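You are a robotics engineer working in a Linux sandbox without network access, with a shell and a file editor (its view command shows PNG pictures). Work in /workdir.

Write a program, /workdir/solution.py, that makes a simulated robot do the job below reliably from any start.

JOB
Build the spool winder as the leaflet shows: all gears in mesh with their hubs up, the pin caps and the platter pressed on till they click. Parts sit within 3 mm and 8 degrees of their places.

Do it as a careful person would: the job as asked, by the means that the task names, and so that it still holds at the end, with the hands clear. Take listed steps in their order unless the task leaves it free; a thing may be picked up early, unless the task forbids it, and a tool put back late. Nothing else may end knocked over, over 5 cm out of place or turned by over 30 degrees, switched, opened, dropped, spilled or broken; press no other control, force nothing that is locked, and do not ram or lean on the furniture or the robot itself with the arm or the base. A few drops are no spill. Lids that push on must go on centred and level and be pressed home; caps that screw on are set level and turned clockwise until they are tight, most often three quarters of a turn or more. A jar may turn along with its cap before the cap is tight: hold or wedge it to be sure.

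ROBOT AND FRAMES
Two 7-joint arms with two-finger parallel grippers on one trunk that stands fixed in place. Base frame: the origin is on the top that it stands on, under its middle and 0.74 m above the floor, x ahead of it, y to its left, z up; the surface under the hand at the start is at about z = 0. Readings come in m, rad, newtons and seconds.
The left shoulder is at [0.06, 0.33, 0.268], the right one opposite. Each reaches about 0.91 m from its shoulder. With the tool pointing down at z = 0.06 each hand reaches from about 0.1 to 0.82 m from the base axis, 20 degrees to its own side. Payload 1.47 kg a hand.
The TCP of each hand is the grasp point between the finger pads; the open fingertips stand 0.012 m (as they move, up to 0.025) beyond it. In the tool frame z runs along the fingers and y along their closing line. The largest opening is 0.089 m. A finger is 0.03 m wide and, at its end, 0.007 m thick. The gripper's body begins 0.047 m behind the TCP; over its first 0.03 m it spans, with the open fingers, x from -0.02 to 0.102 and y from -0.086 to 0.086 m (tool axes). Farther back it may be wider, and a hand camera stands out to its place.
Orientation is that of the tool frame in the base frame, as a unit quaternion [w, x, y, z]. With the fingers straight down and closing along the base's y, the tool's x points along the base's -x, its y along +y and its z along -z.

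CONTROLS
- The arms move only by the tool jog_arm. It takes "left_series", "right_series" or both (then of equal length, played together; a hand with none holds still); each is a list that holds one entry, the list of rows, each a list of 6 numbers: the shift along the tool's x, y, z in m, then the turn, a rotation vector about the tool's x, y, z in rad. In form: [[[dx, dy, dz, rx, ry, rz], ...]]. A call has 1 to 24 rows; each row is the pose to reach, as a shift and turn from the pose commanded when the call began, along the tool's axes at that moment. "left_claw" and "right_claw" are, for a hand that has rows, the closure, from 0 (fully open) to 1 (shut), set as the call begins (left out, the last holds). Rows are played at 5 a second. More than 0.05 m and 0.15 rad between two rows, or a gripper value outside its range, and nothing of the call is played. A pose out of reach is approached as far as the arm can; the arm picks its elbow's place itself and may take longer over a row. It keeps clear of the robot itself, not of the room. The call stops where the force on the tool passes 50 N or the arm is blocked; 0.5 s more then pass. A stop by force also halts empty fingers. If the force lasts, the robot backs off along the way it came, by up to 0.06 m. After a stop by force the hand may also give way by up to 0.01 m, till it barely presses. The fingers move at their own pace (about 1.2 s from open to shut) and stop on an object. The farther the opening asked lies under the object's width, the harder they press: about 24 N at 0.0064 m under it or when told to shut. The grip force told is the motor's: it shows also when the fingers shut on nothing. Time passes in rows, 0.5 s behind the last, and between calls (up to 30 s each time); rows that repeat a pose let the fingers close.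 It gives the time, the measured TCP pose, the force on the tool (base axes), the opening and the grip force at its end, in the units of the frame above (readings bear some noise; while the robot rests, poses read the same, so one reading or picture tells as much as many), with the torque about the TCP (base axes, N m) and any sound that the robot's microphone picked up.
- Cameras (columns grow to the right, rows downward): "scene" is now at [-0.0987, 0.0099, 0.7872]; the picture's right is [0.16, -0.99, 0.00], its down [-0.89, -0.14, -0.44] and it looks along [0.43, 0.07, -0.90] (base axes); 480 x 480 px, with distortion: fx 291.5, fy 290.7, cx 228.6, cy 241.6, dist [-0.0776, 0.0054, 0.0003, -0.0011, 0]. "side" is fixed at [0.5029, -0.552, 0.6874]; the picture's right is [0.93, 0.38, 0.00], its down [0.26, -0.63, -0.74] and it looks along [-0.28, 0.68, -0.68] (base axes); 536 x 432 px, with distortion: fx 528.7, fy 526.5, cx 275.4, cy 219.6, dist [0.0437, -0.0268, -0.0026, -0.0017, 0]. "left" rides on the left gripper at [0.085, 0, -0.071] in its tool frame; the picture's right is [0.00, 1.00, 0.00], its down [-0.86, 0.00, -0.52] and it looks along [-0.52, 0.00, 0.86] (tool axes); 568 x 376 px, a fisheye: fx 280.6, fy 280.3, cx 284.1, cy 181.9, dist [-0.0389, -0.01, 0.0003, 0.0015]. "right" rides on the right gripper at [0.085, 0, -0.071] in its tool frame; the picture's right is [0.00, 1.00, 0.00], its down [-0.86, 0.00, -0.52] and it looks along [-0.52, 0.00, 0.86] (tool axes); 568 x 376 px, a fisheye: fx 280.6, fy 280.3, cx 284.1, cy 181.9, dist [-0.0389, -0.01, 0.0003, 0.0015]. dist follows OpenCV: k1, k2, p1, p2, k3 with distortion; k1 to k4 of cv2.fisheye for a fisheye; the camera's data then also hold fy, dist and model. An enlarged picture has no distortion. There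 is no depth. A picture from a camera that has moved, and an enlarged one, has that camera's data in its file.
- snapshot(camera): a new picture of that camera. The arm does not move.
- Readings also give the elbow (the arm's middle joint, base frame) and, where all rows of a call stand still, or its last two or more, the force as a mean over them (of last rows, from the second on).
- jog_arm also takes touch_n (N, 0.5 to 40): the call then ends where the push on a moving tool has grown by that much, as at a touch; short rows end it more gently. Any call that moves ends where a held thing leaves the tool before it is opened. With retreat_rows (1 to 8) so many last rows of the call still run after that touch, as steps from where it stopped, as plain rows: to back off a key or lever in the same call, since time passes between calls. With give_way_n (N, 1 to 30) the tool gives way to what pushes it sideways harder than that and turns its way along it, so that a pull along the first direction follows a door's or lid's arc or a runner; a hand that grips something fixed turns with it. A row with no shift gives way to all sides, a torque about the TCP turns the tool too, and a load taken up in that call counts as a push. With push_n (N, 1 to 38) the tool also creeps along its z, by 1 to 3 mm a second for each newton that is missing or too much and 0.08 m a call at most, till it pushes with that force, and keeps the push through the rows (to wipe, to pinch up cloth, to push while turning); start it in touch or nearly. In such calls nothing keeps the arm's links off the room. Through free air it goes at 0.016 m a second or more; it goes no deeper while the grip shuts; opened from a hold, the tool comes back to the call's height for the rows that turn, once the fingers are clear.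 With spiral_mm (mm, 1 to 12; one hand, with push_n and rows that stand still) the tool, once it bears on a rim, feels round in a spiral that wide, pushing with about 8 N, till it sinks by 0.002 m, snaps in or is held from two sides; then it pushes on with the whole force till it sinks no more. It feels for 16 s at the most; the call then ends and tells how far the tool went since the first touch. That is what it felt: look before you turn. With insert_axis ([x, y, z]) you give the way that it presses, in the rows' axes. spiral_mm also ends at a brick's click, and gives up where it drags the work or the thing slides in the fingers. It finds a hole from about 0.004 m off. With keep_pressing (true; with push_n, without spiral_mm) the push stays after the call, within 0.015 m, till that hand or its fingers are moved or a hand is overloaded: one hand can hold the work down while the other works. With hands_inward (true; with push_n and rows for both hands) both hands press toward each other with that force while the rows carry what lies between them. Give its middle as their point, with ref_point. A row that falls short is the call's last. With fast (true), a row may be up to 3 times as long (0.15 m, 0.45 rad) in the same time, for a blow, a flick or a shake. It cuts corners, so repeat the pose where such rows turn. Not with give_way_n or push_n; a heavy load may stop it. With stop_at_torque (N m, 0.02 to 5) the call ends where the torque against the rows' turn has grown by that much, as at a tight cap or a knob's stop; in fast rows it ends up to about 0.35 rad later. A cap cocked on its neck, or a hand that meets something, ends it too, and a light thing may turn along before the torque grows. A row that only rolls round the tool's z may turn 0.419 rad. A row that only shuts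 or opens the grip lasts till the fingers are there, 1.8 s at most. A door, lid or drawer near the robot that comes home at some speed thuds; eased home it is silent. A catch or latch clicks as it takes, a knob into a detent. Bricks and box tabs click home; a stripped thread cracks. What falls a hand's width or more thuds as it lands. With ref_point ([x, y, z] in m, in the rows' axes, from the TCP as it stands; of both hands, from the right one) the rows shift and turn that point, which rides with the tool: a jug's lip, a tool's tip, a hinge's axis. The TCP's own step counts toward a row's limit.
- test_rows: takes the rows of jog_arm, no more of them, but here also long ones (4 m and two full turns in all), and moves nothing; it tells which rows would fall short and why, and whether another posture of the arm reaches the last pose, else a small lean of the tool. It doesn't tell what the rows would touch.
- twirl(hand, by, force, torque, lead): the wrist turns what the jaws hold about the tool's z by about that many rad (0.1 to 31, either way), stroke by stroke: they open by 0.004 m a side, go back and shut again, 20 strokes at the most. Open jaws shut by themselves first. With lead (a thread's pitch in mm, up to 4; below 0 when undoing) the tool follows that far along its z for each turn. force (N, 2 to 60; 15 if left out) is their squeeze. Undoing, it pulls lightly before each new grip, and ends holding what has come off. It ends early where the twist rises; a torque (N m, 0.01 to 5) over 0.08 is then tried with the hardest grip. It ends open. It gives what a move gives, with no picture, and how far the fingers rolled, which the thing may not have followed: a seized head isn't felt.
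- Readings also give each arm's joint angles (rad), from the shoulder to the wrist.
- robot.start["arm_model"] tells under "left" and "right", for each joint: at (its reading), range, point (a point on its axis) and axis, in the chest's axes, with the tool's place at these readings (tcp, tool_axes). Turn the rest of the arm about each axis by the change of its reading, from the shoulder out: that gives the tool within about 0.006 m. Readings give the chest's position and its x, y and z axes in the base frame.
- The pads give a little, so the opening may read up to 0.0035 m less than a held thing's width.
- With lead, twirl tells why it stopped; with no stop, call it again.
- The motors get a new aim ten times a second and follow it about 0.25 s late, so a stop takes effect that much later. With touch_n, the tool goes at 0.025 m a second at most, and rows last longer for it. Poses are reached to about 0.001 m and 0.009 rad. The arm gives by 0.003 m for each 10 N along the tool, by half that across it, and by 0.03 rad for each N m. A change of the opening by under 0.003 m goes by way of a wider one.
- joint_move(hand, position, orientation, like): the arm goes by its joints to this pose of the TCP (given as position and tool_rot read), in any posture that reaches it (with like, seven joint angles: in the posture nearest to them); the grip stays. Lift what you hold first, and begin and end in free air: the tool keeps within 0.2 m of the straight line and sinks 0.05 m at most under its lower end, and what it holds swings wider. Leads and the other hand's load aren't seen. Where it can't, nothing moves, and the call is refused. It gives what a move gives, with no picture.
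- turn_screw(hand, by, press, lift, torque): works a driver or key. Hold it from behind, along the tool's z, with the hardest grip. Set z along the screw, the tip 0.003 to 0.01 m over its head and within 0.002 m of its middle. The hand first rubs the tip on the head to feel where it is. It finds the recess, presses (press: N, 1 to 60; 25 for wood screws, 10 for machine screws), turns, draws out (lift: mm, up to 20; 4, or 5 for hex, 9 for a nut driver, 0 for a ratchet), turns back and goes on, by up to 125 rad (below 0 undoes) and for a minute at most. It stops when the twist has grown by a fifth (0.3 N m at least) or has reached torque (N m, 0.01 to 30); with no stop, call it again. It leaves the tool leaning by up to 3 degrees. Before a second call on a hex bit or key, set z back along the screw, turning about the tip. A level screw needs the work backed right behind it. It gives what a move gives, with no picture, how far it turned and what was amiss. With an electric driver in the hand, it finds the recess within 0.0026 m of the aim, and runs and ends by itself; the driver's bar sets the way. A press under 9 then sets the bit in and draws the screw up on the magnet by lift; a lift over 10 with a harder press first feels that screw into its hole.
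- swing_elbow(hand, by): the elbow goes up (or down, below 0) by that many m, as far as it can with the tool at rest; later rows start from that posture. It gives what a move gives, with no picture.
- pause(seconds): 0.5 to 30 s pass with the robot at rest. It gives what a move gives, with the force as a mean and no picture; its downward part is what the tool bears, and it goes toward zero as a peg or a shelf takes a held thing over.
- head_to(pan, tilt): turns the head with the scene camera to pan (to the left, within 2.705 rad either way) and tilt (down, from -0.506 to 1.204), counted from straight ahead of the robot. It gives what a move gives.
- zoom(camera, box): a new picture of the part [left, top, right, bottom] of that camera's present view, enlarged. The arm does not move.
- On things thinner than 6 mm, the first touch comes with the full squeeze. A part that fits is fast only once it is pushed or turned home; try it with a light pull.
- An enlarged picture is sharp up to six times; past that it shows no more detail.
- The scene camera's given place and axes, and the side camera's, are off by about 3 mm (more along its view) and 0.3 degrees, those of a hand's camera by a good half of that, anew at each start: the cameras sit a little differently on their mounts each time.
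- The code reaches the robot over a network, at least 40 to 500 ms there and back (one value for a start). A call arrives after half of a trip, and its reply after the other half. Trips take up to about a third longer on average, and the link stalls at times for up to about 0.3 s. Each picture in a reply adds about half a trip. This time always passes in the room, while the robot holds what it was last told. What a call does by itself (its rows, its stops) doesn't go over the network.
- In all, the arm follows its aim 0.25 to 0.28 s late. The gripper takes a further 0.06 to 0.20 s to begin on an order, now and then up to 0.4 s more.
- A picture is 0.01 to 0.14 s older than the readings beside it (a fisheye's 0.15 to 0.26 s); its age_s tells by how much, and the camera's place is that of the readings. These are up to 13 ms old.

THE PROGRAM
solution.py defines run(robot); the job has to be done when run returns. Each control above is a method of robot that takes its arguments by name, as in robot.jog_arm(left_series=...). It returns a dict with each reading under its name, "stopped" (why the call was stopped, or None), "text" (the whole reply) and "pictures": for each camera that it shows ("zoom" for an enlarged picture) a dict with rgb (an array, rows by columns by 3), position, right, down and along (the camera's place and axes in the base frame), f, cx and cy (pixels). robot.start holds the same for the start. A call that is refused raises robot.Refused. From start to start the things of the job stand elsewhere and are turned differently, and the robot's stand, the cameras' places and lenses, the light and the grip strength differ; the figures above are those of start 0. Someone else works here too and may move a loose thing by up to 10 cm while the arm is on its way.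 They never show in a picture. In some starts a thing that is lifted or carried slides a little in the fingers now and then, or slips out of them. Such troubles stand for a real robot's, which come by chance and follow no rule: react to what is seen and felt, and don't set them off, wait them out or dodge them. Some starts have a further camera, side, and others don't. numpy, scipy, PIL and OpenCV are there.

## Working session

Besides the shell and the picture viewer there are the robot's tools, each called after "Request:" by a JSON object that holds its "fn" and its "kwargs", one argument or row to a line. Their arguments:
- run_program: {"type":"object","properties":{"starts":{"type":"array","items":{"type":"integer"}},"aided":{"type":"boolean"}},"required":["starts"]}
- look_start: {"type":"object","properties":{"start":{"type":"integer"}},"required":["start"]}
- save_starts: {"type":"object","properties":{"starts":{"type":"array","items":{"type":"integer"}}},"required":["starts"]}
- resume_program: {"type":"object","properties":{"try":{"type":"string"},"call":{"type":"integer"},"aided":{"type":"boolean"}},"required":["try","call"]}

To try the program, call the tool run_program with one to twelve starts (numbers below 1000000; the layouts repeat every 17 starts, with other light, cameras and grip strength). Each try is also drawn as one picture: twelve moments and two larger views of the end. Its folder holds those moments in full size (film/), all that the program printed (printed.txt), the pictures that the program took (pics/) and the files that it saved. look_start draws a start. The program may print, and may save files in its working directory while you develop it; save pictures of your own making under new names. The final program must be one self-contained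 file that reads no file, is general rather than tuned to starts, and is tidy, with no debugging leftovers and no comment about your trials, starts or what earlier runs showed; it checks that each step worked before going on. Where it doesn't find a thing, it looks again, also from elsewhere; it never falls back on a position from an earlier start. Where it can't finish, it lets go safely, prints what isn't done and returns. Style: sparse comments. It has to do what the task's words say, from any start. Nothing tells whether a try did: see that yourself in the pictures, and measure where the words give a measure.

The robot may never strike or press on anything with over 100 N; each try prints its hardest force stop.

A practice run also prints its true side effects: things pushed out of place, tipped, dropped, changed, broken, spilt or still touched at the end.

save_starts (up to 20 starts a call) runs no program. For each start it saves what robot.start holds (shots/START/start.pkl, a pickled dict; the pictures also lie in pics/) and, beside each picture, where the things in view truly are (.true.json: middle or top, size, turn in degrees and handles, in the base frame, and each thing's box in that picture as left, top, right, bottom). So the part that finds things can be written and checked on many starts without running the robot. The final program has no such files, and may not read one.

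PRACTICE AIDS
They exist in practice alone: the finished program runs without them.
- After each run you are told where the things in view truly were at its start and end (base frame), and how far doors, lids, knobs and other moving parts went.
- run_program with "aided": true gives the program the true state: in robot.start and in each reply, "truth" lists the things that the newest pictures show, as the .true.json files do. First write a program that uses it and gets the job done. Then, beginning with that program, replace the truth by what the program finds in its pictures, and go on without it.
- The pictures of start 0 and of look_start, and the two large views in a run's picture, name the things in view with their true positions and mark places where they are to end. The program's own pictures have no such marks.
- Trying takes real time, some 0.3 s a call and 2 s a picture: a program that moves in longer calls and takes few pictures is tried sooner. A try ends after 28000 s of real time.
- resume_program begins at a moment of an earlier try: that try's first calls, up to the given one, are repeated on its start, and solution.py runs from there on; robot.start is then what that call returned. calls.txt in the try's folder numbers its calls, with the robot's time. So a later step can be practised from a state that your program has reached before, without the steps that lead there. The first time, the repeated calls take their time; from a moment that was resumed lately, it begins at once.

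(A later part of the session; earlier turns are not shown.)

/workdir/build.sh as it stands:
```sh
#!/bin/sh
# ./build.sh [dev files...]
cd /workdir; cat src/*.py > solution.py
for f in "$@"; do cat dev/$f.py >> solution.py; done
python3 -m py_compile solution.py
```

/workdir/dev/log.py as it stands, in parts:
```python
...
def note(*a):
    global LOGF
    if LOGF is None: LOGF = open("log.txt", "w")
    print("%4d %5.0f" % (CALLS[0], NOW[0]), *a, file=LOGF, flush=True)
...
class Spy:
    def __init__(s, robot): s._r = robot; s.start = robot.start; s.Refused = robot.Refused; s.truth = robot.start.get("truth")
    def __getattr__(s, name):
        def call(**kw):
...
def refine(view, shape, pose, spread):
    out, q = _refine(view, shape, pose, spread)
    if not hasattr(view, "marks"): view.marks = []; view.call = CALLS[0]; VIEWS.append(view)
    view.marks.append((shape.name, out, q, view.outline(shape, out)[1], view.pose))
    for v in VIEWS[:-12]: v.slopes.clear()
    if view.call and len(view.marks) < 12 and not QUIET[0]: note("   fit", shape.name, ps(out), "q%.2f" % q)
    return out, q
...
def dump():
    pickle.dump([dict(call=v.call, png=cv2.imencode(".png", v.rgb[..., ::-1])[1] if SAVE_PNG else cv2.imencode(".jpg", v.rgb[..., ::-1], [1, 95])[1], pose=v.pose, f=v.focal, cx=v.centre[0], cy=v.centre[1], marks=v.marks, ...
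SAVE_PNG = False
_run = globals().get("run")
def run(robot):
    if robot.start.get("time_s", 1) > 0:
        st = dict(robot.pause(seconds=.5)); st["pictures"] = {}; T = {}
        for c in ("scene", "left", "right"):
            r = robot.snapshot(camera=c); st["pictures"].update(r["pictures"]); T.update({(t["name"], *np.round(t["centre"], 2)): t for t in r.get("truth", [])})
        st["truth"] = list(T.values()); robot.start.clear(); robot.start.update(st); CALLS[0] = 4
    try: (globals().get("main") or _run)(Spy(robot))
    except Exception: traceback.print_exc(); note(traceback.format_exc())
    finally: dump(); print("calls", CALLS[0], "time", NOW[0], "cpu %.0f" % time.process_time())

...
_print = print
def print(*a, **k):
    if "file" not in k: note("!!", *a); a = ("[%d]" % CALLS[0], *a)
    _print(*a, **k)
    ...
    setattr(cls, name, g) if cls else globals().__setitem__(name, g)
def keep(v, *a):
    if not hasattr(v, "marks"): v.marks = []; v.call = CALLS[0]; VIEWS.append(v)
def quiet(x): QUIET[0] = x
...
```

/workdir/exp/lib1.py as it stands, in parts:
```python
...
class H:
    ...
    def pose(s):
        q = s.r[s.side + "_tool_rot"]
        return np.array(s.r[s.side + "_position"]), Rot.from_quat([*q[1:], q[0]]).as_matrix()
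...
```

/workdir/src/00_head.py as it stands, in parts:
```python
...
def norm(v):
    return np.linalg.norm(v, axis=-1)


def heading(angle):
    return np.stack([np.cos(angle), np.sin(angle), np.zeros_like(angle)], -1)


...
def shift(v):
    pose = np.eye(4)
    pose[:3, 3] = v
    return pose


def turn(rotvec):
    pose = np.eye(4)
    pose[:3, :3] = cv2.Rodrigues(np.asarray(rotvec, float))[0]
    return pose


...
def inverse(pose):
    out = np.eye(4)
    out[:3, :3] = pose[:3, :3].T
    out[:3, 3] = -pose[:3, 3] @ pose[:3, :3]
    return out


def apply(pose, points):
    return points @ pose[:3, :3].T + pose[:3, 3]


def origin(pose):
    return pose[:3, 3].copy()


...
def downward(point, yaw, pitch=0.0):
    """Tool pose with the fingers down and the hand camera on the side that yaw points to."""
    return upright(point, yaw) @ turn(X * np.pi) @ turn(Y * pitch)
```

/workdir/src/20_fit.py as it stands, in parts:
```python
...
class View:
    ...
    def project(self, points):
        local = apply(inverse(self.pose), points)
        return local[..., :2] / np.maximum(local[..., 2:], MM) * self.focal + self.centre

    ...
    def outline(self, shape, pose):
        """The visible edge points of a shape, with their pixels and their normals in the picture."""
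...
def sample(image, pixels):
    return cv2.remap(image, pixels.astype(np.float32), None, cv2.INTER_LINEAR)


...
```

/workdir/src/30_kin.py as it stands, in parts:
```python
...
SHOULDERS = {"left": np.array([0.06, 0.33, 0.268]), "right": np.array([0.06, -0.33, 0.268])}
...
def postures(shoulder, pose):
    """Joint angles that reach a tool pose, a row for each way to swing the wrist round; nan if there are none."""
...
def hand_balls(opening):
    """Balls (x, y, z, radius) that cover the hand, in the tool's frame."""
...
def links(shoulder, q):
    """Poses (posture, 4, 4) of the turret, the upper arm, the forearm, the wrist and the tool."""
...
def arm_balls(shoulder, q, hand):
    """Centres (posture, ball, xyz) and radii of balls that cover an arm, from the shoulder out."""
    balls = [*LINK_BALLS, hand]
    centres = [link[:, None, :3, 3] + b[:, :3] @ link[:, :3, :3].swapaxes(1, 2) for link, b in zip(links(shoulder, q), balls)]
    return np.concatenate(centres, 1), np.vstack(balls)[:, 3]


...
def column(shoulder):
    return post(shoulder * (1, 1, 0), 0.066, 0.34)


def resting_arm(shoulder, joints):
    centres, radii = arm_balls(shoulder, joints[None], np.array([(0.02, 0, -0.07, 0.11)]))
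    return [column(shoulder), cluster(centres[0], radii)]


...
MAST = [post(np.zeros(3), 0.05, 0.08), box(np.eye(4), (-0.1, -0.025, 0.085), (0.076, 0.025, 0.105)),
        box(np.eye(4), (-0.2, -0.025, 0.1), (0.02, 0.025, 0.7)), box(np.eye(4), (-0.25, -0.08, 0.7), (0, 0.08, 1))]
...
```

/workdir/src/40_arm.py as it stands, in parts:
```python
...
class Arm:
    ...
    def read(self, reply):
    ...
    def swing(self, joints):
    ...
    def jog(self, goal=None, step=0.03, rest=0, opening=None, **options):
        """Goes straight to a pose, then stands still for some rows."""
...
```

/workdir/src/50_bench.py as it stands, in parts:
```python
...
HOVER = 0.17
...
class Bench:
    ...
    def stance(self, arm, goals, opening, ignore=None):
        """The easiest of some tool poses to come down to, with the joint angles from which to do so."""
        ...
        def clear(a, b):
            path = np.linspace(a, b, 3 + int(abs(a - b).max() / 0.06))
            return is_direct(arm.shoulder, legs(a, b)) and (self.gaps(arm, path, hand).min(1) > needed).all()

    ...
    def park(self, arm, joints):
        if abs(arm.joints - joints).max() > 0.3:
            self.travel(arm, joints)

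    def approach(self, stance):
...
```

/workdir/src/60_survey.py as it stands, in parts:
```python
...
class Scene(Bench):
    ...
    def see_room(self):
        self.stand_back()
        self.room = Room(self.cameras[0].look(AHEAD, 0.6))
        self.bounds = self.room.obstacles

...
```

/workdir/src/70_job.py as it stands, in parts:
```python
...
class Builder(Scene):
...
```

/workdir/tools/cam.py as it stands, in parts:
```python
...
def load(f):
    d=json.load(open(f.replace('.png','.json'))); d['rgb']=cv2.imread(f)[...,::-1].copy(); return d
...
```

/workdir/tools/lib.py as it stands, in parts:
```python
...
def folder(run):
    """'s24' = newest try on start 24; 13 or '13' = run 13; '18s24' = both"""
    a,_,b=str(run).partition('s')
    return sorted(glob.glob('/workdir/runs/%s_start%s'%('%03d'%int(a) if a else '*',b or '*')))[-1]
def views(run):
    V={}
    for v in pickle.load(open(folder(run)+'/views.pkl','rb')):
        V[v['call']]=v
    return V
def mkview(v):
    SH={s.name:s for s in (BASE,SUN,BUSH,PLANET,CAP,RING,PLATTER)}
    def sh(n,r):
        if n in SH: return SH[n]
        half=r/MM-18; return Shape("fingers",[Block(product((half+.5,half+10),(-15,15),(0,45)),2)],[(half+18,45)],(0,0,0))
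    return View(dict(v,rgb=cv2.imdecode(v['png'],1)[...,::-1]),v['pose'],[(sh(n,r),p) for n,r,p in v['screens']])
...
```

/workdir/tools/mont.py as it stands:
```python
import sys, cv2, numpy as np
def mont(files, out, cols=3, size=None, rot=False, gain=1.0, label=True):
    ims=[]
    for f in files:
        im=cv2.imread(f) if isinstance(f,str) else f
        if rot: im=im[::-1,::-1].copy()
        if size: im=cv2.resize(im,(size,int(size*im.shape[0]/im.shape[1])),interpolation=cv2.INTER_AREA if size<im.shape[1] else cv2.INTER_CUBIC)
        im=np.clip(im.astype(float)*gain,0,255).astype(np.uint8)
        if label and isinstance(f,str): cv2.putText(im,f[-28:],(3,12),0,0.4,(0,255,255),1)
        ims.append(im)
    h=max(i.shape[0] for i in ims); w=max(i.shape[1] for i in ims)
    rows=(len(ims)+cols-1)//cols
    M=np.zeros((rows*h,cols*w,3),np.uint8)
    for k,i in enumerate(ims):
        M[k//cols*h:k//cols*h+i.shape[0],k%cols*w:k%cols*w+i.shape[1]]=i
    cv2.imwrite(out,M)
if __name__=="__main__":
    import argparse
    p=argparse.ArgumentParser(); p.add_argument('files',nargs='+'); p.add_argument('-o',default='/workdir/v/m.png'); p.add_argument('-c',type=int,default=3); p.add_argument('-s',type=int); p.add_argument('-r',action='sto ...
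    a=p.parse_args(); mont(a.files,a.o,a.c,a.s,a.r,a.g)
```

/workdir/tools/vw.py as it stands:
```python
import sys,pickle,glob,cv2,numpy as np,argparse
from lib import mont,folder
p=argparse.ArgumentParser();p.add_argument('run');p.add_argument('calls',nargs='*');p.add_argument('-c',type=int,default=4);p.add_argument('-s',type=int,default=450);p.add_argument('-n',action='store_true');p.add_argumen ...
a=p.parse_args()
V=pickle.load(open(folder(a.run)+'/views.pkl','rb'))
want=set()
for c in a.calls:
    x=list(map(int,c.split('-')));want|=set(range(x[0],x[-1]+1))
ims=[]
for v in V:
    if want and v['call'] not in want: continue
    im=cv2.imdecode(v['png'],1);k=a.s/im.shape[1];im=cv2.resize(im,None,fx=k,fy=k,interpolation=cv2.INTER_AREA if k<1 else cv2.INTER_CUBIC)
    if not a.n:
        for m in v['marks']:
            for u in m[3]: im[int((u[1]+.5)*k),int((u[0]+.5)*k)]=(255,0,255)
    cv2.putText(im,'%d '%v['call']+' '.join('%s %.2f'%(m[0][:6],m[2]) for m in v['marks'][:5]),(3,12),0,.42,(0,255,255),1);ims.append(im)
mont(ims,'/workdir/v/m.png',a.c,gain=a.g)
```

```bash
cd /workdir/tools && python3 vw.py s36 278 289 290 292 293 301 -c 3 -s 520
```

```text
(no output)
```

View /workdir/v/m.png

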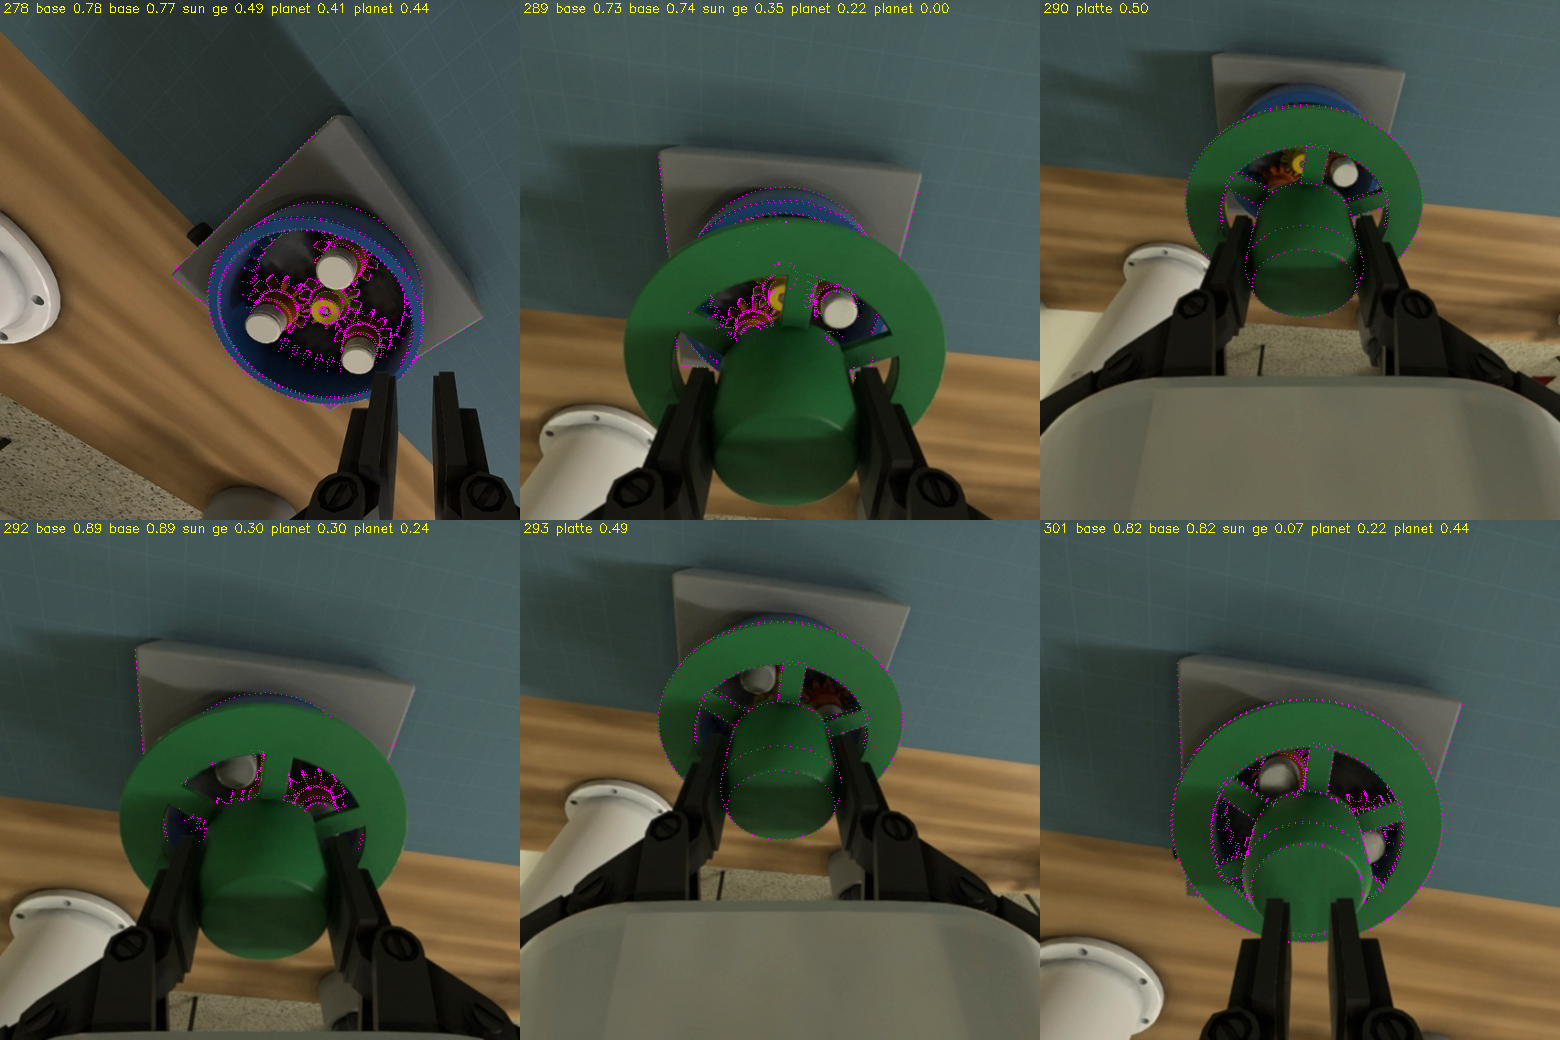

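```bash
cd /workdir/tools && cat lib.py | head -50; grep -h "fit base" ../runs/019_start3[567]/log.txt | awk '{print $1}' | uniq | head -40 | tr '\n' ' '; python3 vw.py s37 1-30 -c 6 -s 280 -g 1.5
```

```text
import sys,pickle,glob,time; sys.path[:0]=['/workdir/tools']
exec(compile(''.join(open(f).read() for f in sorted(glob.glob('/workdir/src/*.py'))),'/workdir/solution.py','exec'))
from mont import mont
from lay import truth
np.set_printoptions(precision=2,suppress=True,linewidth=190)
def ps(p): return "(%.1f %.1f %.1f y%.1f t%.1f)" % (*(origin(p) * 1e3), np.degrees(yaw_of(p)), np.degrees(tilt_of(p)))
def folder(run):
    """'s24' = newest try on start 24; 13 or '13' = run 13; '18s24' = both"""
    a,_,b=str(run).partition('s')
    return sorted(glob.glob('/workdir/runs/%s_start%s'%('%03d'%int(a) if a else '*',b or '*')))[-1]
def views(run):
    V={}
    for v in pickle.load(open(folder(run)+'/views.pkl','rb')):
        V[v['call']]=v
    return V
def mkview(v):
    SH={s.name:s for s in (BASE,SUN,BUSH,PLANET,CAP,RING,PLATTER)}
    def sh(n,r):
        if n in SH: return SH[n]
        half=r/MM-18; return Shape("fingers",[Block(product((half+.5,half+10),(-15,15),(0,45)),2)],[(half+18,45)],(0,0,0))
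    return View(dict(v,rgb=cv2.imdecode(v['png'],1)[...,::-1]),v['pose'],[(sh(n,r),p) for n,r,p in v['screens']])
NAMES = {"winder base": BASE, "sun gear": SUN, "bronze bush": BUSH, "planet gear": PLANET, "pin cap": CAP, "ring gear": RING, "spool platter": PLATTER}
def true_parts(s):
    return [(NAMES[t['name']],upright([*t['centre'][:2],0],np.radians(t['yaw']-90))@shift(-X*.0045*(t['name']=='winder base'))) for t in truth(s%17) if t['name'] in NAMES]
55 58 65 74 77 84 105 108 116 140 143 151 160 163 170 179 182 188 194 202 225 228 235 244 247 257 262 279 282 292 301 304 315 336 339 350 371 374 381 390 
```

View /workdir/v/m.png

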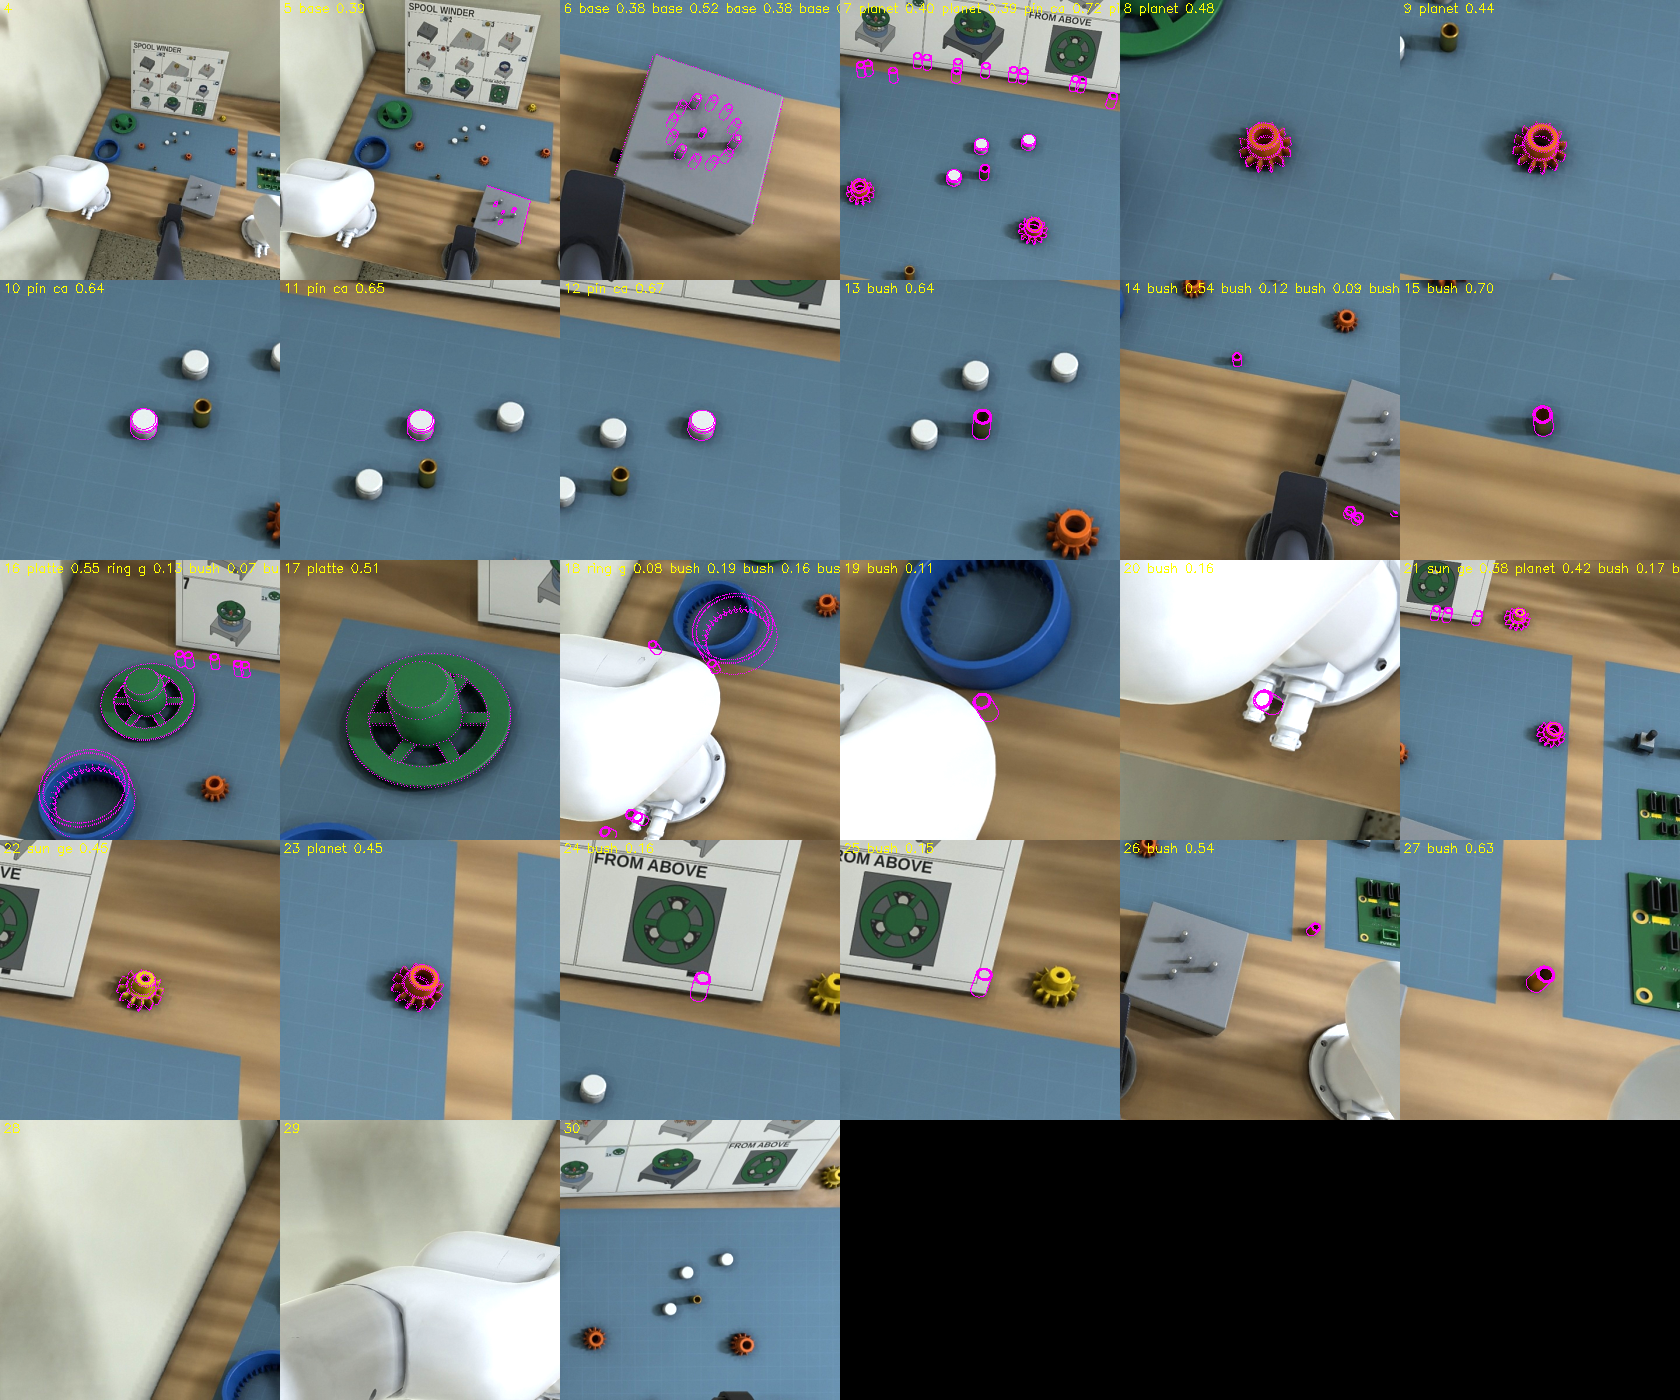

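```bash
cd /workdir/tools && cat > /tmp/faces.py <<'EOF'
import sys; sys.path[:0]=['/workdir/tools']
from lib import *
out={k:[] for k in range(4)}
for r in ('s34','s35','s36','s37','s42'):
    for c,v in views(r).items():
        m=[m for m in v['marks'] if m[0]=='base' and m[2]>.5]
        if not m: continue
        base=m[-1][1]; V=mkview(v)
        for k in range(4):
            P=base@turn(Z*k*np.pi/2); e=apply(inverse(P),origin(V.pose)); s=(e[0]-.066)/(e[2]-.027)
            if s>.12:
                y,z=np.meshgrid(np.arange(-.075,.075,.0003),np.arange(.065,-.01,-.0003))
                im=sample(V.rgb,V.project(apply(P,np.stack([y*0+.066,y,z],-1))))[...,::-1].copy()
                for zz in (0,.054): im[int((.065-zz)/.0003),::6]=(255,0,255)
                for yy in (-.066,.066): im[::6,int((yy+.075)/.0003)]=(255,0,255)
                cv2.putText(im,'%s %d k%d %.2f'%(r,c,k,s),(3,12),0,.45,(0,255,255),1); out[k].append((s,im))
ims=[]
for k in range(4):
    o=sorted(out[k],key=lambda a:-a[0]); print(k,len(o)); ims+=[a[1] for a in (o[:9:3]+o*3)[:3]]
mont(ims,'/workdir/v/m.png',3,gain=1.8)
EOF
python3 /tmp/faces.py
```

```text
0 1
1 17
2 19
3 28
```

View /workdir/v/m.png

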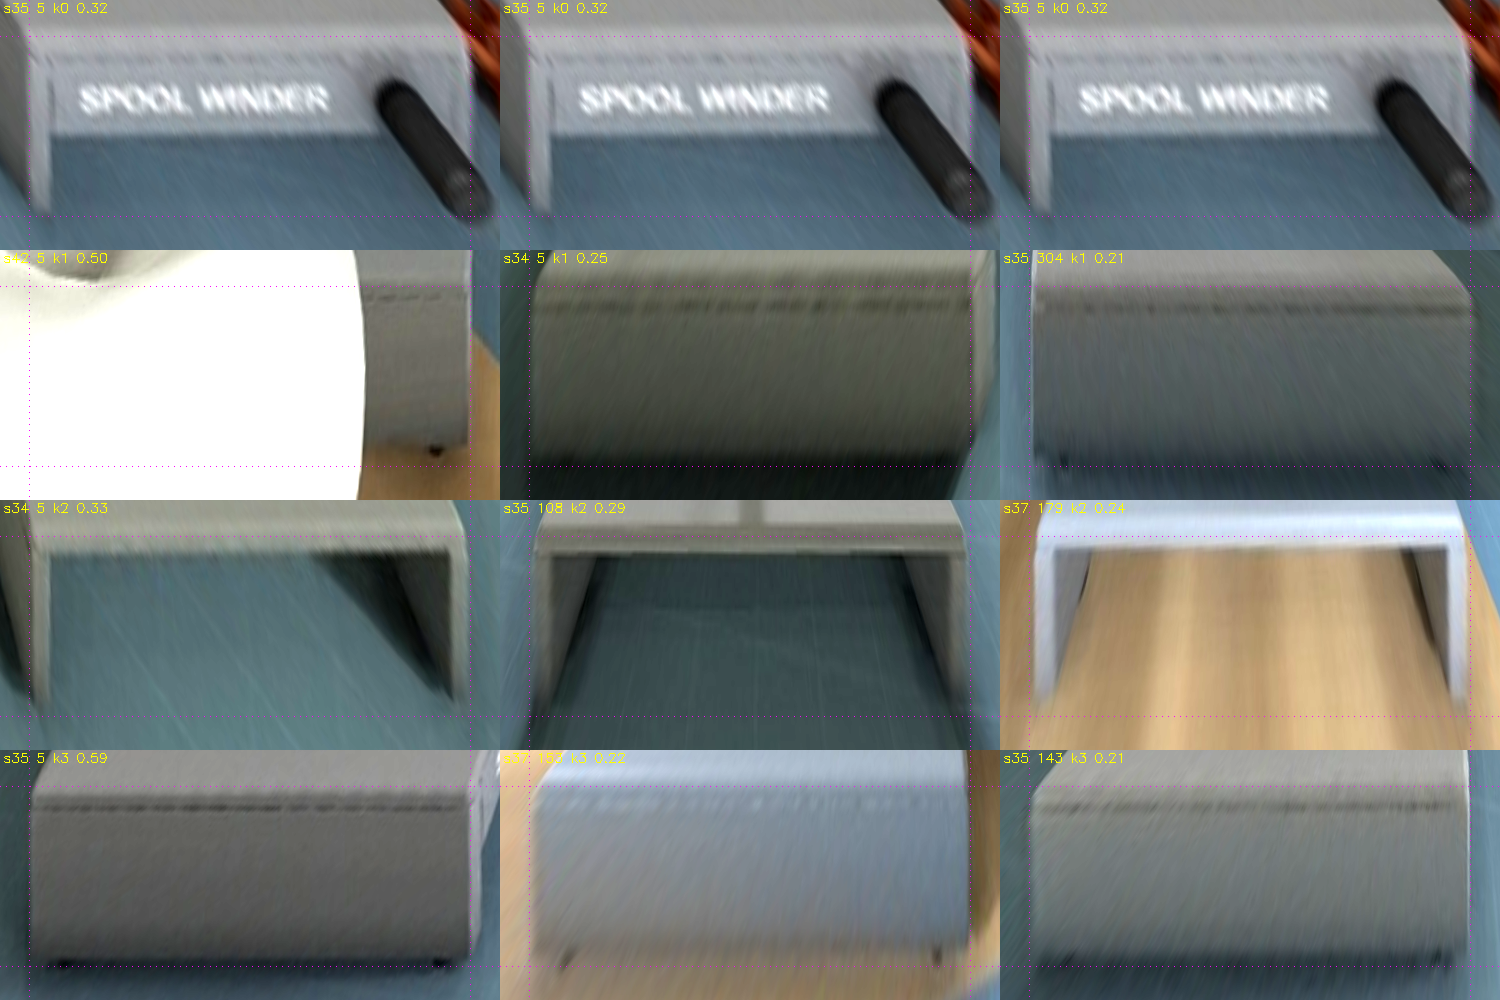

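```bash
cd /workdir
cat > dev/marg.py <<'EOF'
def main(robot):
    b = Builder(robot); b.see_room(); rng = np.random.default_rng(int(robot.start["left_position"][0]*1e4)); data = []
    for arm in b.arms: arm.jog(opening=0.02)
    for arm in b.arms:
        other = b.other(arm); s = 1 if arm.side == "left" else -1
        b.park(other, other.rest)
        rays = [(other.shoulder, s * rng.uniform(0.2, 1.3), 0.2) for _ in range(4)] + [(arm.shoulder, -s * rng.uniform(0, 1.6), 0.27) for _ in range(6)] + [(np.zeros(3), rng.uniform(-1.5, 1.5), 0.17) for _ in range(4)]
        for centre, ang, d0 in rays:
            yaw = rng.uniform(-3, 3)
            def at(d): return downward(centre * (1, 1, 0) + heading(ang) * d + Z * HOVER, yaw)
            b.whim = 6
            st = b.stance(arm, [shift(-Z * .03) @ at(d0)], 0.02)
            try: b.approach(st)
            except Trouble as e: note("skip", e); continue
            back = arm.joints
            for d in np.arange(d0 - .008, 0.04, -.008):
                Q = postures(arm.shoulder, at(d)); k = np.nanargmin(np.r_[norm(Q - arm.joints), 9])
                if k == len(Q) or norm(Q[k] - arm.joints) > 0.9: break
                try: arm.swing(Q[k]); r = "ok"
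                except Trouble as e: r = str(e)
                data.append((arm.side, Q[k], other.joints, d, r, arm.joints)); pickle.dump(data, open("marg.pkl", "wb"))
                if r != "ok": break
            with suppress(Trouble): arm.swing(back)
EOF
python3 - <<'EOF'
import re
p='/workdir/dev/log.py'; s=open(p).read()
s=s.replace('''    for v in VIEWS[:-12]: v.slopes.clear()
''','')
s=s.replace('''def keep(v, *a):
    if not hasattr(v, "marks"): v.marks = []; v.call = CALLS[0]; VIEWS.append(v)''','''class Kept: pass
def keep(v, *a):
    k = Kept(); k.marks = v.marks = []; k.call = v.call = CALLS[0]; k.pose, k.focal, k.centre = v.pose, v.focal, v.centre
    k.screens = [(s.name, s.radius, p) for s, p in v.screens]; k.png = cv2.imencode(".jpg", v.rgb[..., ::-1], [1, 93])[1]; k.truth = SPY[0].truth; VIEWS.append(k)''')
s=s.replace('''    if not hasattr(view, "marks"): view.marks = []; view.call = CALLS[0]; VIEWS.append(view)
''','')
s=s.replace("view.outline(shape, out)[1], view.pose)","view.outline(shape, out)[1].astype(np.float32), view.pose.copy())")
s=re.sub(r'    pickle.dump\(\[dict\(call.*','    pickle.dump([dict(call=v.call, png=v.png, pose=v.pose, f=v.focal, cx=v.centre[0], cy=v.centre[1], marks=v.marks, screens=v.screens, truth=v.truth) for v in VIEWS], open("views.pkl", "wb"))',s)
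s=s.replace("SAVE_PNG = False","SPY = []").replace('s.truth = robot.start.get("truth")','s.truth = robot.start.get("truth"); SPY.append(s)')
s=s.replace('"cpu %.0f" % time.process_time())','"cpu %.0f" % time.process_time(), "MB", __import__("resource").getrusage(0).ru_maxrss // 1024)')
open(p,'w').write(s)
EOF
./build.sh log marg
```

```text
(no output)
```

Request:
{"fn": "run_program", "kwargs": {
  "starts": [34,35],
  "aided": true
}}

```text
start 34: the program ran to its end; ended at 395 s after 388 calls; force stops 0; side effects: none; picture: runs/020_start34/film.png
truly, at the start (base frame, m): winder base middle [0.309, 0.028, 0.041], turned 131.0 degrees; sun gear middle [0.227, -0.131, 0.01], turned 107.0 degrees; bronze bush middle [0.146, -0.238, 0.01], turned -35.0 degrees; planet gear middle [0.451, 0.047, 0.01], turned -19.0 degrees; bronze bush middle [0.118, 0.001, 0.01], turned -107.0 degrees; planet gear middle [0.233, -0.227, 0.01], turned 93.0 degrees; bronze bush middle [0.227, 0.208, 0.01], turned 23.0 degrees; planet gear middle [0.365, -0.154, 0.01], turned -165.0 degrees; ring gear middle [0.132, 0.212, 0.017], turned 8.0 degrees; pin cap middle [0.129, -0.043, 0.006], turned -74.0 degrees; pin cap middle [0.181, -0.032, 0.006], turned 52.0 degrees; pin cap middle [0.412, 0.158, 0.006], turned 168.0 degrees; spool platter middle [0.365, 0.301, 0.024], turned -1.0 degrees; spool winder leaflet middle [0.592, 0.111, 0.133], turned -90.0 degrees; radio module middle [0.353, -0.332, 0.019], turned -96.0 degrees
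truly, at the end (base frame, m): winder base middle [0.309, 0.028, 0.041], turned 131.0 degrees; sun gear middle [0.227, -0.131, 0.01], turned 107.0 degrees; bronze bush middle [0.146, -0.238, 0.01], turned -35.0 degrees; planet gear middle [0.451, 0.047, 0.01], turned -19.0 degrees; bronze bush middle [0.118, 0.001, 0.01], turned -107.0 degrees; planet gear middle [0.233, -0.227, 0.01], turned 93.0 degrees; bronze bush middle [0.227, 0.208, 0.01], turned 23.0 degrees; planet gear middle [0.365, -0.154, 0.01], turned -165.0 degrees; ring gear middle [0.132, 0.212, 0.017], turned 8.0 degrees; pin cap middle [0.129, -0.043, 0.006], turned -74.0 degrees; pin cap middle [0.181, -0.032, 0.006], turned 52.0 degrees; pin cap middle [0.412, 0.158, 0.006], turned 168.0 degrees; spool platter middle [0.365, 0.301, 0.024], turned -1.0 degrees; control board middle [0.243, -0.414, 0.014], turned -88.0 degrees; radio module middle [0.353, -0.332, 0.019], turned -96.0 degrees; relay middle [0.353, -0.389, 0.012], turned -83.0 degrees
[388] calls 388 time 394.8 cpu 10 MB 120

start 35: the program ran to its end; ended at 393 s after 396 calls; force stops 0; side effects: none; picture: runs/020_start35/film.png
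truly, at the start (base frame, m): winder base middle [0.377, 0.386, 0.041], turned 5.0 degrees; sun gear middle [0.414, 0.105, 0.01], turned 70.0 degrees; bronze bush middle [0.392, 0.181, 0.01], turned 150.0 degrees; planet gear middle [0.112, 0.121, 0.01], turned -112.0 degrees; bronze bush middle [0.21, 0.322, 0.01], turned 104.0 degrees; planet gear middle [0.495, 0.34, 0.01], turned 22.0 degrees; bronze bush middle [0.212, 0.354, 0.01], turned 127.0 degrees; planet gear middle [0.456, 0.233, 0.01], turned 5.0 degrees; ring gear middle [0.165, 0.486, 0.017], turned -38.0 degrees; pin cap middle [0.173, 0.212, 0.006], turned -63.0 degrees; pin cap middle [0.31, 0.147, 0.006], turned -5.0 degrees; pin cap middle [0.279, 0.096, 0.006], turned 142.0 degrees; spool platter middle [0.369, 0.588, 0.024], turned -61.0 degrees; radio module middle [0.403, -0.082, 0.019], turned -96.0 degrees; relay middle [0.403, -0.139, 0.012], turned -83.0 degrees; control board middle [0.293, -0.164, 0.014], turned -88.0 degrees
truly, at the end (base frame, m): winder base middle [0.377, 0.386, 0.041], turned 5.0 degrees; sun gear middle [0.414, 0.105, 0.01], turned 70.0 degrees; bronze bush middle [0.392, 0.181, 0.01], turned 150.0 degrees; planet gear middle [0.112, 0.121, 0.01], turned -112.0 degrees; bronze bush middle [0.21, 0.322, 0.01], turned 104.0 degrees; planet gear middle [0.495, 0.34, 0.01], turned 22.0 degrees; bronze bush middle [0.212, 0.354, 0.01], turned 127.0 degrees; planet gear middle [0.456, 0.233, 0.01], turned 5.0 degrees; ring gear middle [0.165, 0.486, 0.017], turned -38.0 degrees; pin cap middle [0.173, 0.212, 0.006], turned -63.0 degrees; pin cap middle [0.31, 0.147, 0.006], turned -5.0 degrees; pin cap middle [0.279, 0.096, 0.006], turned 142.0 degrees; spool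 platter middle [0.369, 0.588, 0.024], turned -61.0 degrees; control board middle [0.293, -0.164, 0.014], turned -88.0 degrees; radio module middle [0.403, -0.082, 0.019], turned -96.0 degrees; relay middle [0.403, -0.139, 0.012], turned -83.0 degrees
[396] calls 396 time 392.5 cpu 10 MB 121
```

```bash
cd /workdir/tools && cat > /tmp/marg.py <<'EOF'
import sys; sys.path[:0]=['/workdir/tools']
from lib import *
for r in ('20s34','20s35'):
    D=pickle.load(open(folder(r)+'/marg.pkl','rb'))
    for i,(side,q,qo,d,res,got) in enumerate(D):
        if res=='ok' and i+1<len(D) and D[i+1][3]<d: continue
        sh=SHOULDERS[side]; so=SHOULDERS['left' if side=='right' else 'right']
        c,rad=arm_balls(sh,q[None],hand_balls(.02)); o=resting_arm(so,qo)
        inner=4; ap=(norm(c[:,:,None]-c[:,None,:inner])-rad[:inner])[0]; ap[:9]=1; col=column(sh)(c)[0]; col[:9]=1
        G={'own':col,'hous':ap[:,0],'upper':ap[:,1:].min(1),'ocol':o[0](c)[0],'oarm':o[1](c)[0],'mast':np.min([m(c)[0] for m in MAST],0)}
        s=sorted((float((g-rad).min()),k,int((g-rad).argmin())) for k,g in G.items())[:2]
        print(side[0],'d%.0f'%(d*1e3),q.round(1),res[-22:],' '.join('%s:%.0f b%d z%.0f'%(k,g*1e3,b,c[0,b,2]*1e3) for g,k,b in s))
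print((hand_balls(.02)[15:22]*1e3).round(), len(hand_balls(.02)))
EOF
python3 /tmp/marg.py
```

```text
l d168 [-1.3  0.7 -0.   1.3  0.   1.2  1.5] y there; nothing moved ocol:-11 b32 z253 oarm:18 b54 z253
l d120 [-0.8  0.9 -1.   1.3  0.7  1.4 -2.6] y there; nothing moved ocol:-5 b56 z271 oarm:25 b56 z271
l d160 [-1.4  0.3 -0.   1.8  0.   1.   0.3] y there; nothing moved ocol:-1 b32 z253 mast:42 b7 z545
l d112 [-1.4  0.6  0.   1.3  0.   1.2 -2. ] y there; nothing moved ocol:-16 b56 z271 oarm:22 b34 z271
l d126 [-0.2 -1.6 -0.3  3.1 -0.3  1.7  2.3] y there; nothing moved hous:-26 b32 z253 own:-0 b29 z228
l d238 [ 0.3 -0.5 -1.   2.5  2.6 -1.   0.8] y there; nothing moved hous:-7 b54 z253 own:58 b54 z253
l d126 [ 0.1 -1.6 -0.3  3.1 -0.3  1.7  2. ] y there; nothing moved own:-5 b29 z228 hous:-0 b32 z253
l d150 [ 0.4 -0.7 -0.6  2.7  2.7 -1.1  1.8] y there; nothing moved hous:-21 b52 z254 own:25 b51 z228
l d190 [-0.3 -0.6 -0.8  2.6  2.7 -1.  -0.1] y there; nothing moved hous:-21 b32 z253 upper:45 b32 z253
l d42 [ 0.1 -0.5 -1.4  2.2  2.5 -1.1 -0.5] ok mast:-42 b11 z427 hous:117 b29 z228
l d42 [-1.6 -0.4  0.   2.6  0.   0.9  0.7] ok mast:-35 b11 z427 own:117 b9 z465
l d42 [-2.7  0.3  1.3  2.1  2.8 -1.  -0.2] ok mast:-36 b53 z300 oarm:127 b10 z417
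r d128 [ 1.4  0.4 -0.   1.7  0.   1.1  0.8] y there; nothing moved ocol:-2 b51 z228 mast:9 b6 z541
r d120 [1.5 0.3 0.  1.8 0.  1.  2.1] y there; nothing moved ocol:-7 b56 z271 oarm:-1 b34 z271
r d120 [ 0.8  0.9  1.   1.2 -0.7  1.4 -2.7] y there; nothing moved ocol:-11 b29 z228 oarm:25 b12 z357
r d176 [ 1.5  0.2 -0.   2.   0.   1.  -0.7] y there; nothing moved oarm:-13 b54 z253 ocol:-2 b32 z253
r d126 [ 0.7 -1.5 -0.   3.1  0.   1.6  1.6] y there; nothing moved own:-5 b29 z228 hous:24 b32 z253
r d166 [ 0.5 -1.2 -0.   3.   0.   1.4  2.8] y there; nothing moved own:-7 b32 z253 hous:3 b54 z253
r d110 [ 0.6 -1.6  0.   3.1  0.   1.7  0.7] y there; nothing moved own:-14 b34 z271 hous:8 b30 z254
r d126 [ 1.1 -1.5  0.   3.1  0.   1.6  1.3] y there; nothing moved own:-3 b29 z228 hous:22 b30 z254
r d50 [ 0.5 -1.   1.   2.6  0.8  1.3  2.8] y there; nothing moved mast:-40 b31 z300 own:112 b9 z437
r d146 [ 0.1  0.4  1.5  2.2 -0.5  1.   0.8] ok mast:13 b10 z417 oarm:33 b54 z253
r d42 [-0.  -0.5  1.4  2.3 -2.5 -1.1 -2.2] ok mast:-48 b9 z456 own:164 b29 z228
l d184 [-1.4  0.2 -0.   2.   0.   1.   0.2] y there; nothing moved ocol:11 b32 z253 mast:35 b8 z509
l d168 [-1.4  0.2 -0.   2.   0.   1.  -1.1] y there; nothing moved mast:30 b8 z508 ocol:37 b29 z228
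l d176 [-1.3  0.4  0.   1.7  0.   1.   2.1] y there; nothing moved ocol:43 b54 z253 mast:55 b7 z538
l d184 [-1.4  0.1  0.   2.   0.   1.  -2.6] y there; nothing moved mast:33 b8 z510 ocol:58 b56 z271
l d110 [-0.9 -1.6  0.   3.1  0.   1.7 -0.8] y there; nothing moved own:-12 b56 z271 hous:3 b56 z271
l d166 [ 0.  -1.3 -0.4  3.  -0.3  1.4 -2.6] y there; nothing moved own:-13 b54 z253 hous:-4 b54 z253
l d158 [-1.4 -1.3 -0.   3.   0.   1.4  2.6] y there; nothing moved own:-6 b32 z253 hous:-5 b32 z253
l d150 [-1.4 -1.4 -0.   3.   0.   1.5  2.4] y there; nothing moved hous:-10 b32 z253 own:2 b32 z253
l d118 [-1.5 -1.6  0.3  3.1  0.3  1.7  0.4] y there; nothing moved own:-4 b34 z271 hous:36 b30 z254
l d126 [-1.4 -1.6  0.3  3.1  0.3  1.7 -2.3] y there; nothing moved own:-1 b51 z228 hous:40 b51 z228
l d42 [-1.  -0.6 -0.6  2.7 -0.4  1.  -2.4] ok mast:-46 b11 z427 own:100 b9 z458
l d42 [-1.7 -0.5 -0.   2.7  0.   1.  -2.2] ok mast:-41 b11 z427 own:101 b9 z464
l d50 [-1.7 -0.5  0.   2.7  0.   1.  -0.4] y there; nothing moved mast:-38 b11 z427 own:92 b9 z463
l d50 [-2.8 -1.   1.   2.6  0.8  1.3  2.2] y there; nothing moved mast:-38 b11 z427 own:109 b9 z437
r d136 [ 0.7  0.7  1.   1.5 -0.6  1.2 -0.2] y there; nothing moved ocol:-14 b54 z253 oarm:44 b12 z357
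r d120 [ 0.8  0.8  0.9  1.4 -0.6  1.3 -2.2] y there; nothing moved ocol:-7 b29 z228 oarm:26 b32 z253
r d136 [ 0.8  0.9  1.   1.3 -0.7  1.3 -0.6] y there; nothing moved ocol:-18 b54 z253 oarm:41 b12 z357
r d120 [ 0.7  0.7  1.   1.6 -0.6  1.2 -1.6] y there; nothing moved oarm:-15 b32 z253 ocol:-5 b32 z253
r d126 [ 1.1 -1.6 -0.3  3.1 -0.3  1.7  0.5] y there; nothing moved hous:-4 b34 z271 own:-1 b34 z271
r d126 [ 0.9 -1.6  0.3  3.1  0.3  1.7  1.1] y there; nothing moved own:-5 b29 z228 upper:41 b9 z410
r d174 [ 1.2 -1.3 -0.4  3.  -0.4  1.4 -2.6] y there; nothing moved own:-5 b54 z253 hous:4 b54 z253
r d166 [-0.1 -1.3  0.4  3.   0.3  1.4 -2.9] y there; nothing moved own:8 b54 z253 upper:54 b9 z428
r d118 [ 0.3 -1.6 -0.   3.1  0.   1.6 -1.9] y there; nothing moved own:-8 b51 z228 hous:14 b52 z254
r d126 [ 1.2 -1.5 -0.   3.1  0.   1.6 -1.3] y there; nothing moved own:-3 b51 z228 hous:22 b56 z271
r d146 [ 0.1  0.4  1.5  2.2 -0.5  1.  -0.8] ok mast:11 b10 z417 oarm:22 b32 z253
r d82 [ 1.5 -0.3 -0.   2.5  0.   0.9 -1.9] y there; nothing moved mast:-43 b54 z253 oarm:137 b29 z228
[[   0.   32.  -31.   16.]
 [   0.   49.  -58.   16.]
 [   0.   22.  -84.   36.]
 [   0.   18. -130.   42.]
 [  89.   10.  -83.   24.]
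 [  50.   10. -115.   22.]
 [ -32.   10. -101.   28.]] 44
```

```bash
cd /workdir && cat > dev/marg.py <<'EOF'
def main(robot):
    b = Builder(robot); b.see_room(); rng = np.random.default_rng(1); out = open("res.txt", "w")
    for arm in b.arms: arm.jog(opening=0.02)
    for arm in b.arms:
        other = b.other(arm); s = 1 if arm.side == "left" else -1
        b.park(other, other.rest)
        for ang, d1, n in product((0.0, 0.7, 1.3), (0.15, 0.19), (1, 3, 8)):
            ang *= -s
            def at(d, z=0.2): return downward(arm.shoulder * (1, 1, 0) + heading(ang) * d + Z * z, ang)
            def planar(p): Q = postures(arm.shoulder, p); return Q[np.nanargmin(abs(Q[:, 4]) + abs(Q[:, 2]))]
            try:
                q0, q1 = planar(at(0.3)), planar(at(d1)); arm.swing(q0)
                for q in np.linspace(q0, q1, n + 1)[1:]: arm.swing(q)
                r = "ok"
                a = arm.joints; arm.jog(at(d1, 0.1), step=0.015); m = arm.joints; e = origin(arm.pose) - origin(at(d1, .1)); arm.jog(at(d1), step=0.015)
                _print(arm.side[0], "%.1f" % ang, d1, n, "ok ex%.0f" % (links(arm.shoulder, q1[None])[2, 0, 0, 3] * 1e3), a[:6].round(1), m[:6].round(1), arm.joints[:6].round(1), (e * 1e3).round(1), file=out, flush=True)
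            except Trouble as e: _print(arm.side[0], "%.1f" % ang, d1, n, str(e)[-25:], "ex%.0f" % (links(arm.shoulder, q[None])[2, 0, 0, 3] * 1e3), q[:6].round(1), arm.joints[:6].round(1), file=out, flush=True)
EOF
./build.sh log marg
```

```text
(no output)
```

Request:
{"fn": "run_program", "kwargs": {
  "starts": [35],
  "aided": true
}}

```text
start 35: the program ran to its end; ended at 360 s after 258 calls; force stops 0; side effects: none; picture: runs/021_start35/film.png
truly, at the start (base frame, m): winder base middle [0.377, 0.386, 0.041], turned 5.0 degrees; sun gear middle [0.414, 0.105, 0.01], turned 70.0 degrees; bronze bush middle [0.392, 0.181, 0.01], turned 150.0 degrees; planet gear middle [0.112, 0.121, 0.01], turned -112.0 degrees; bronze bush middle [0.21, 0.322, 0.01], turned 104.0 degrees; planet gear middle [0.495, 0.34, 0.01], turned 22.0 degrees; bronze bush middle [0.212, 0.354, 0.01], turned 127.0 degrees; planet gear middle [0.456, 0.233, 0.01], turned 5.0 degrees; ring gear middle [0.165, 0.486, 0.017], turned -38.0 degrees; pin cap middle [0.173, 0.212, 0.006], turned -63.0 degrees; pin cap middle [0.31, 0.147, 0.006], turned -5.0 degrees; pin cap middle [0.279, 0.096, 0.006], turned 142.0 degrees; spool platter middle [0.369, 0.588, 0.024], turned -61.0 degrees; radio module middle [0.403, -0.082, 0.019], turned -96.0 degrees; relay middle [0.403, -0.139, 0.012], turned -83.0 degrees; control board middle [0.293, -0.164, 0.014], turned -88.0 degrees
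truly, at the end (base frame, m): winder base middle [0.377, 0.386, 0.041], turned 5.0 degrees; sun gear middle [0.414, 0.105, 0.01], turned 70.0 degrees; bronze bush middle [0.392, 0.181, 0.01], turned 150.0 degrees; planet gear middle [0.112, 0.121, 0.01], turned -112.0 degrees; bronze bush middle [0.21, 0.322, 0.01], turned 104.0 degrees; planet gear middle [0.495, 0.34, 0.01], turned 22.0 degrees; bronze bush middle [0.212, 0.354, 0.01], turned 127.0 degrees; planet gear middle [0.456, 0.233, 0.01], turned 5.0 degrees; ring gear middle [0.165, 0.486, 0.017], turned -38.0 degrees; pin cap middle [0.173, 0.212, 0.006], turned -63.0 degrees; pin cap middle [0.31, 0.147, 0.006], turned -5.0 degrees; pin cap middle [0.279, 0.096, 0.006], turned 142.0 degrees; spool platter middle [0.369, 0.588, 0.024], turned -61.0 degrees; control board middle [0.293, -0.164, 0.014], turned -88.0 degrees; relay middle [0.403, -0.139, 0.012], turned -83.0 degrees; blade fuse middle [0.403, -0.199, 0.014], turned -90.0 degrees
[258] calls 258 time 359.5 cpu 1 MB 119
```

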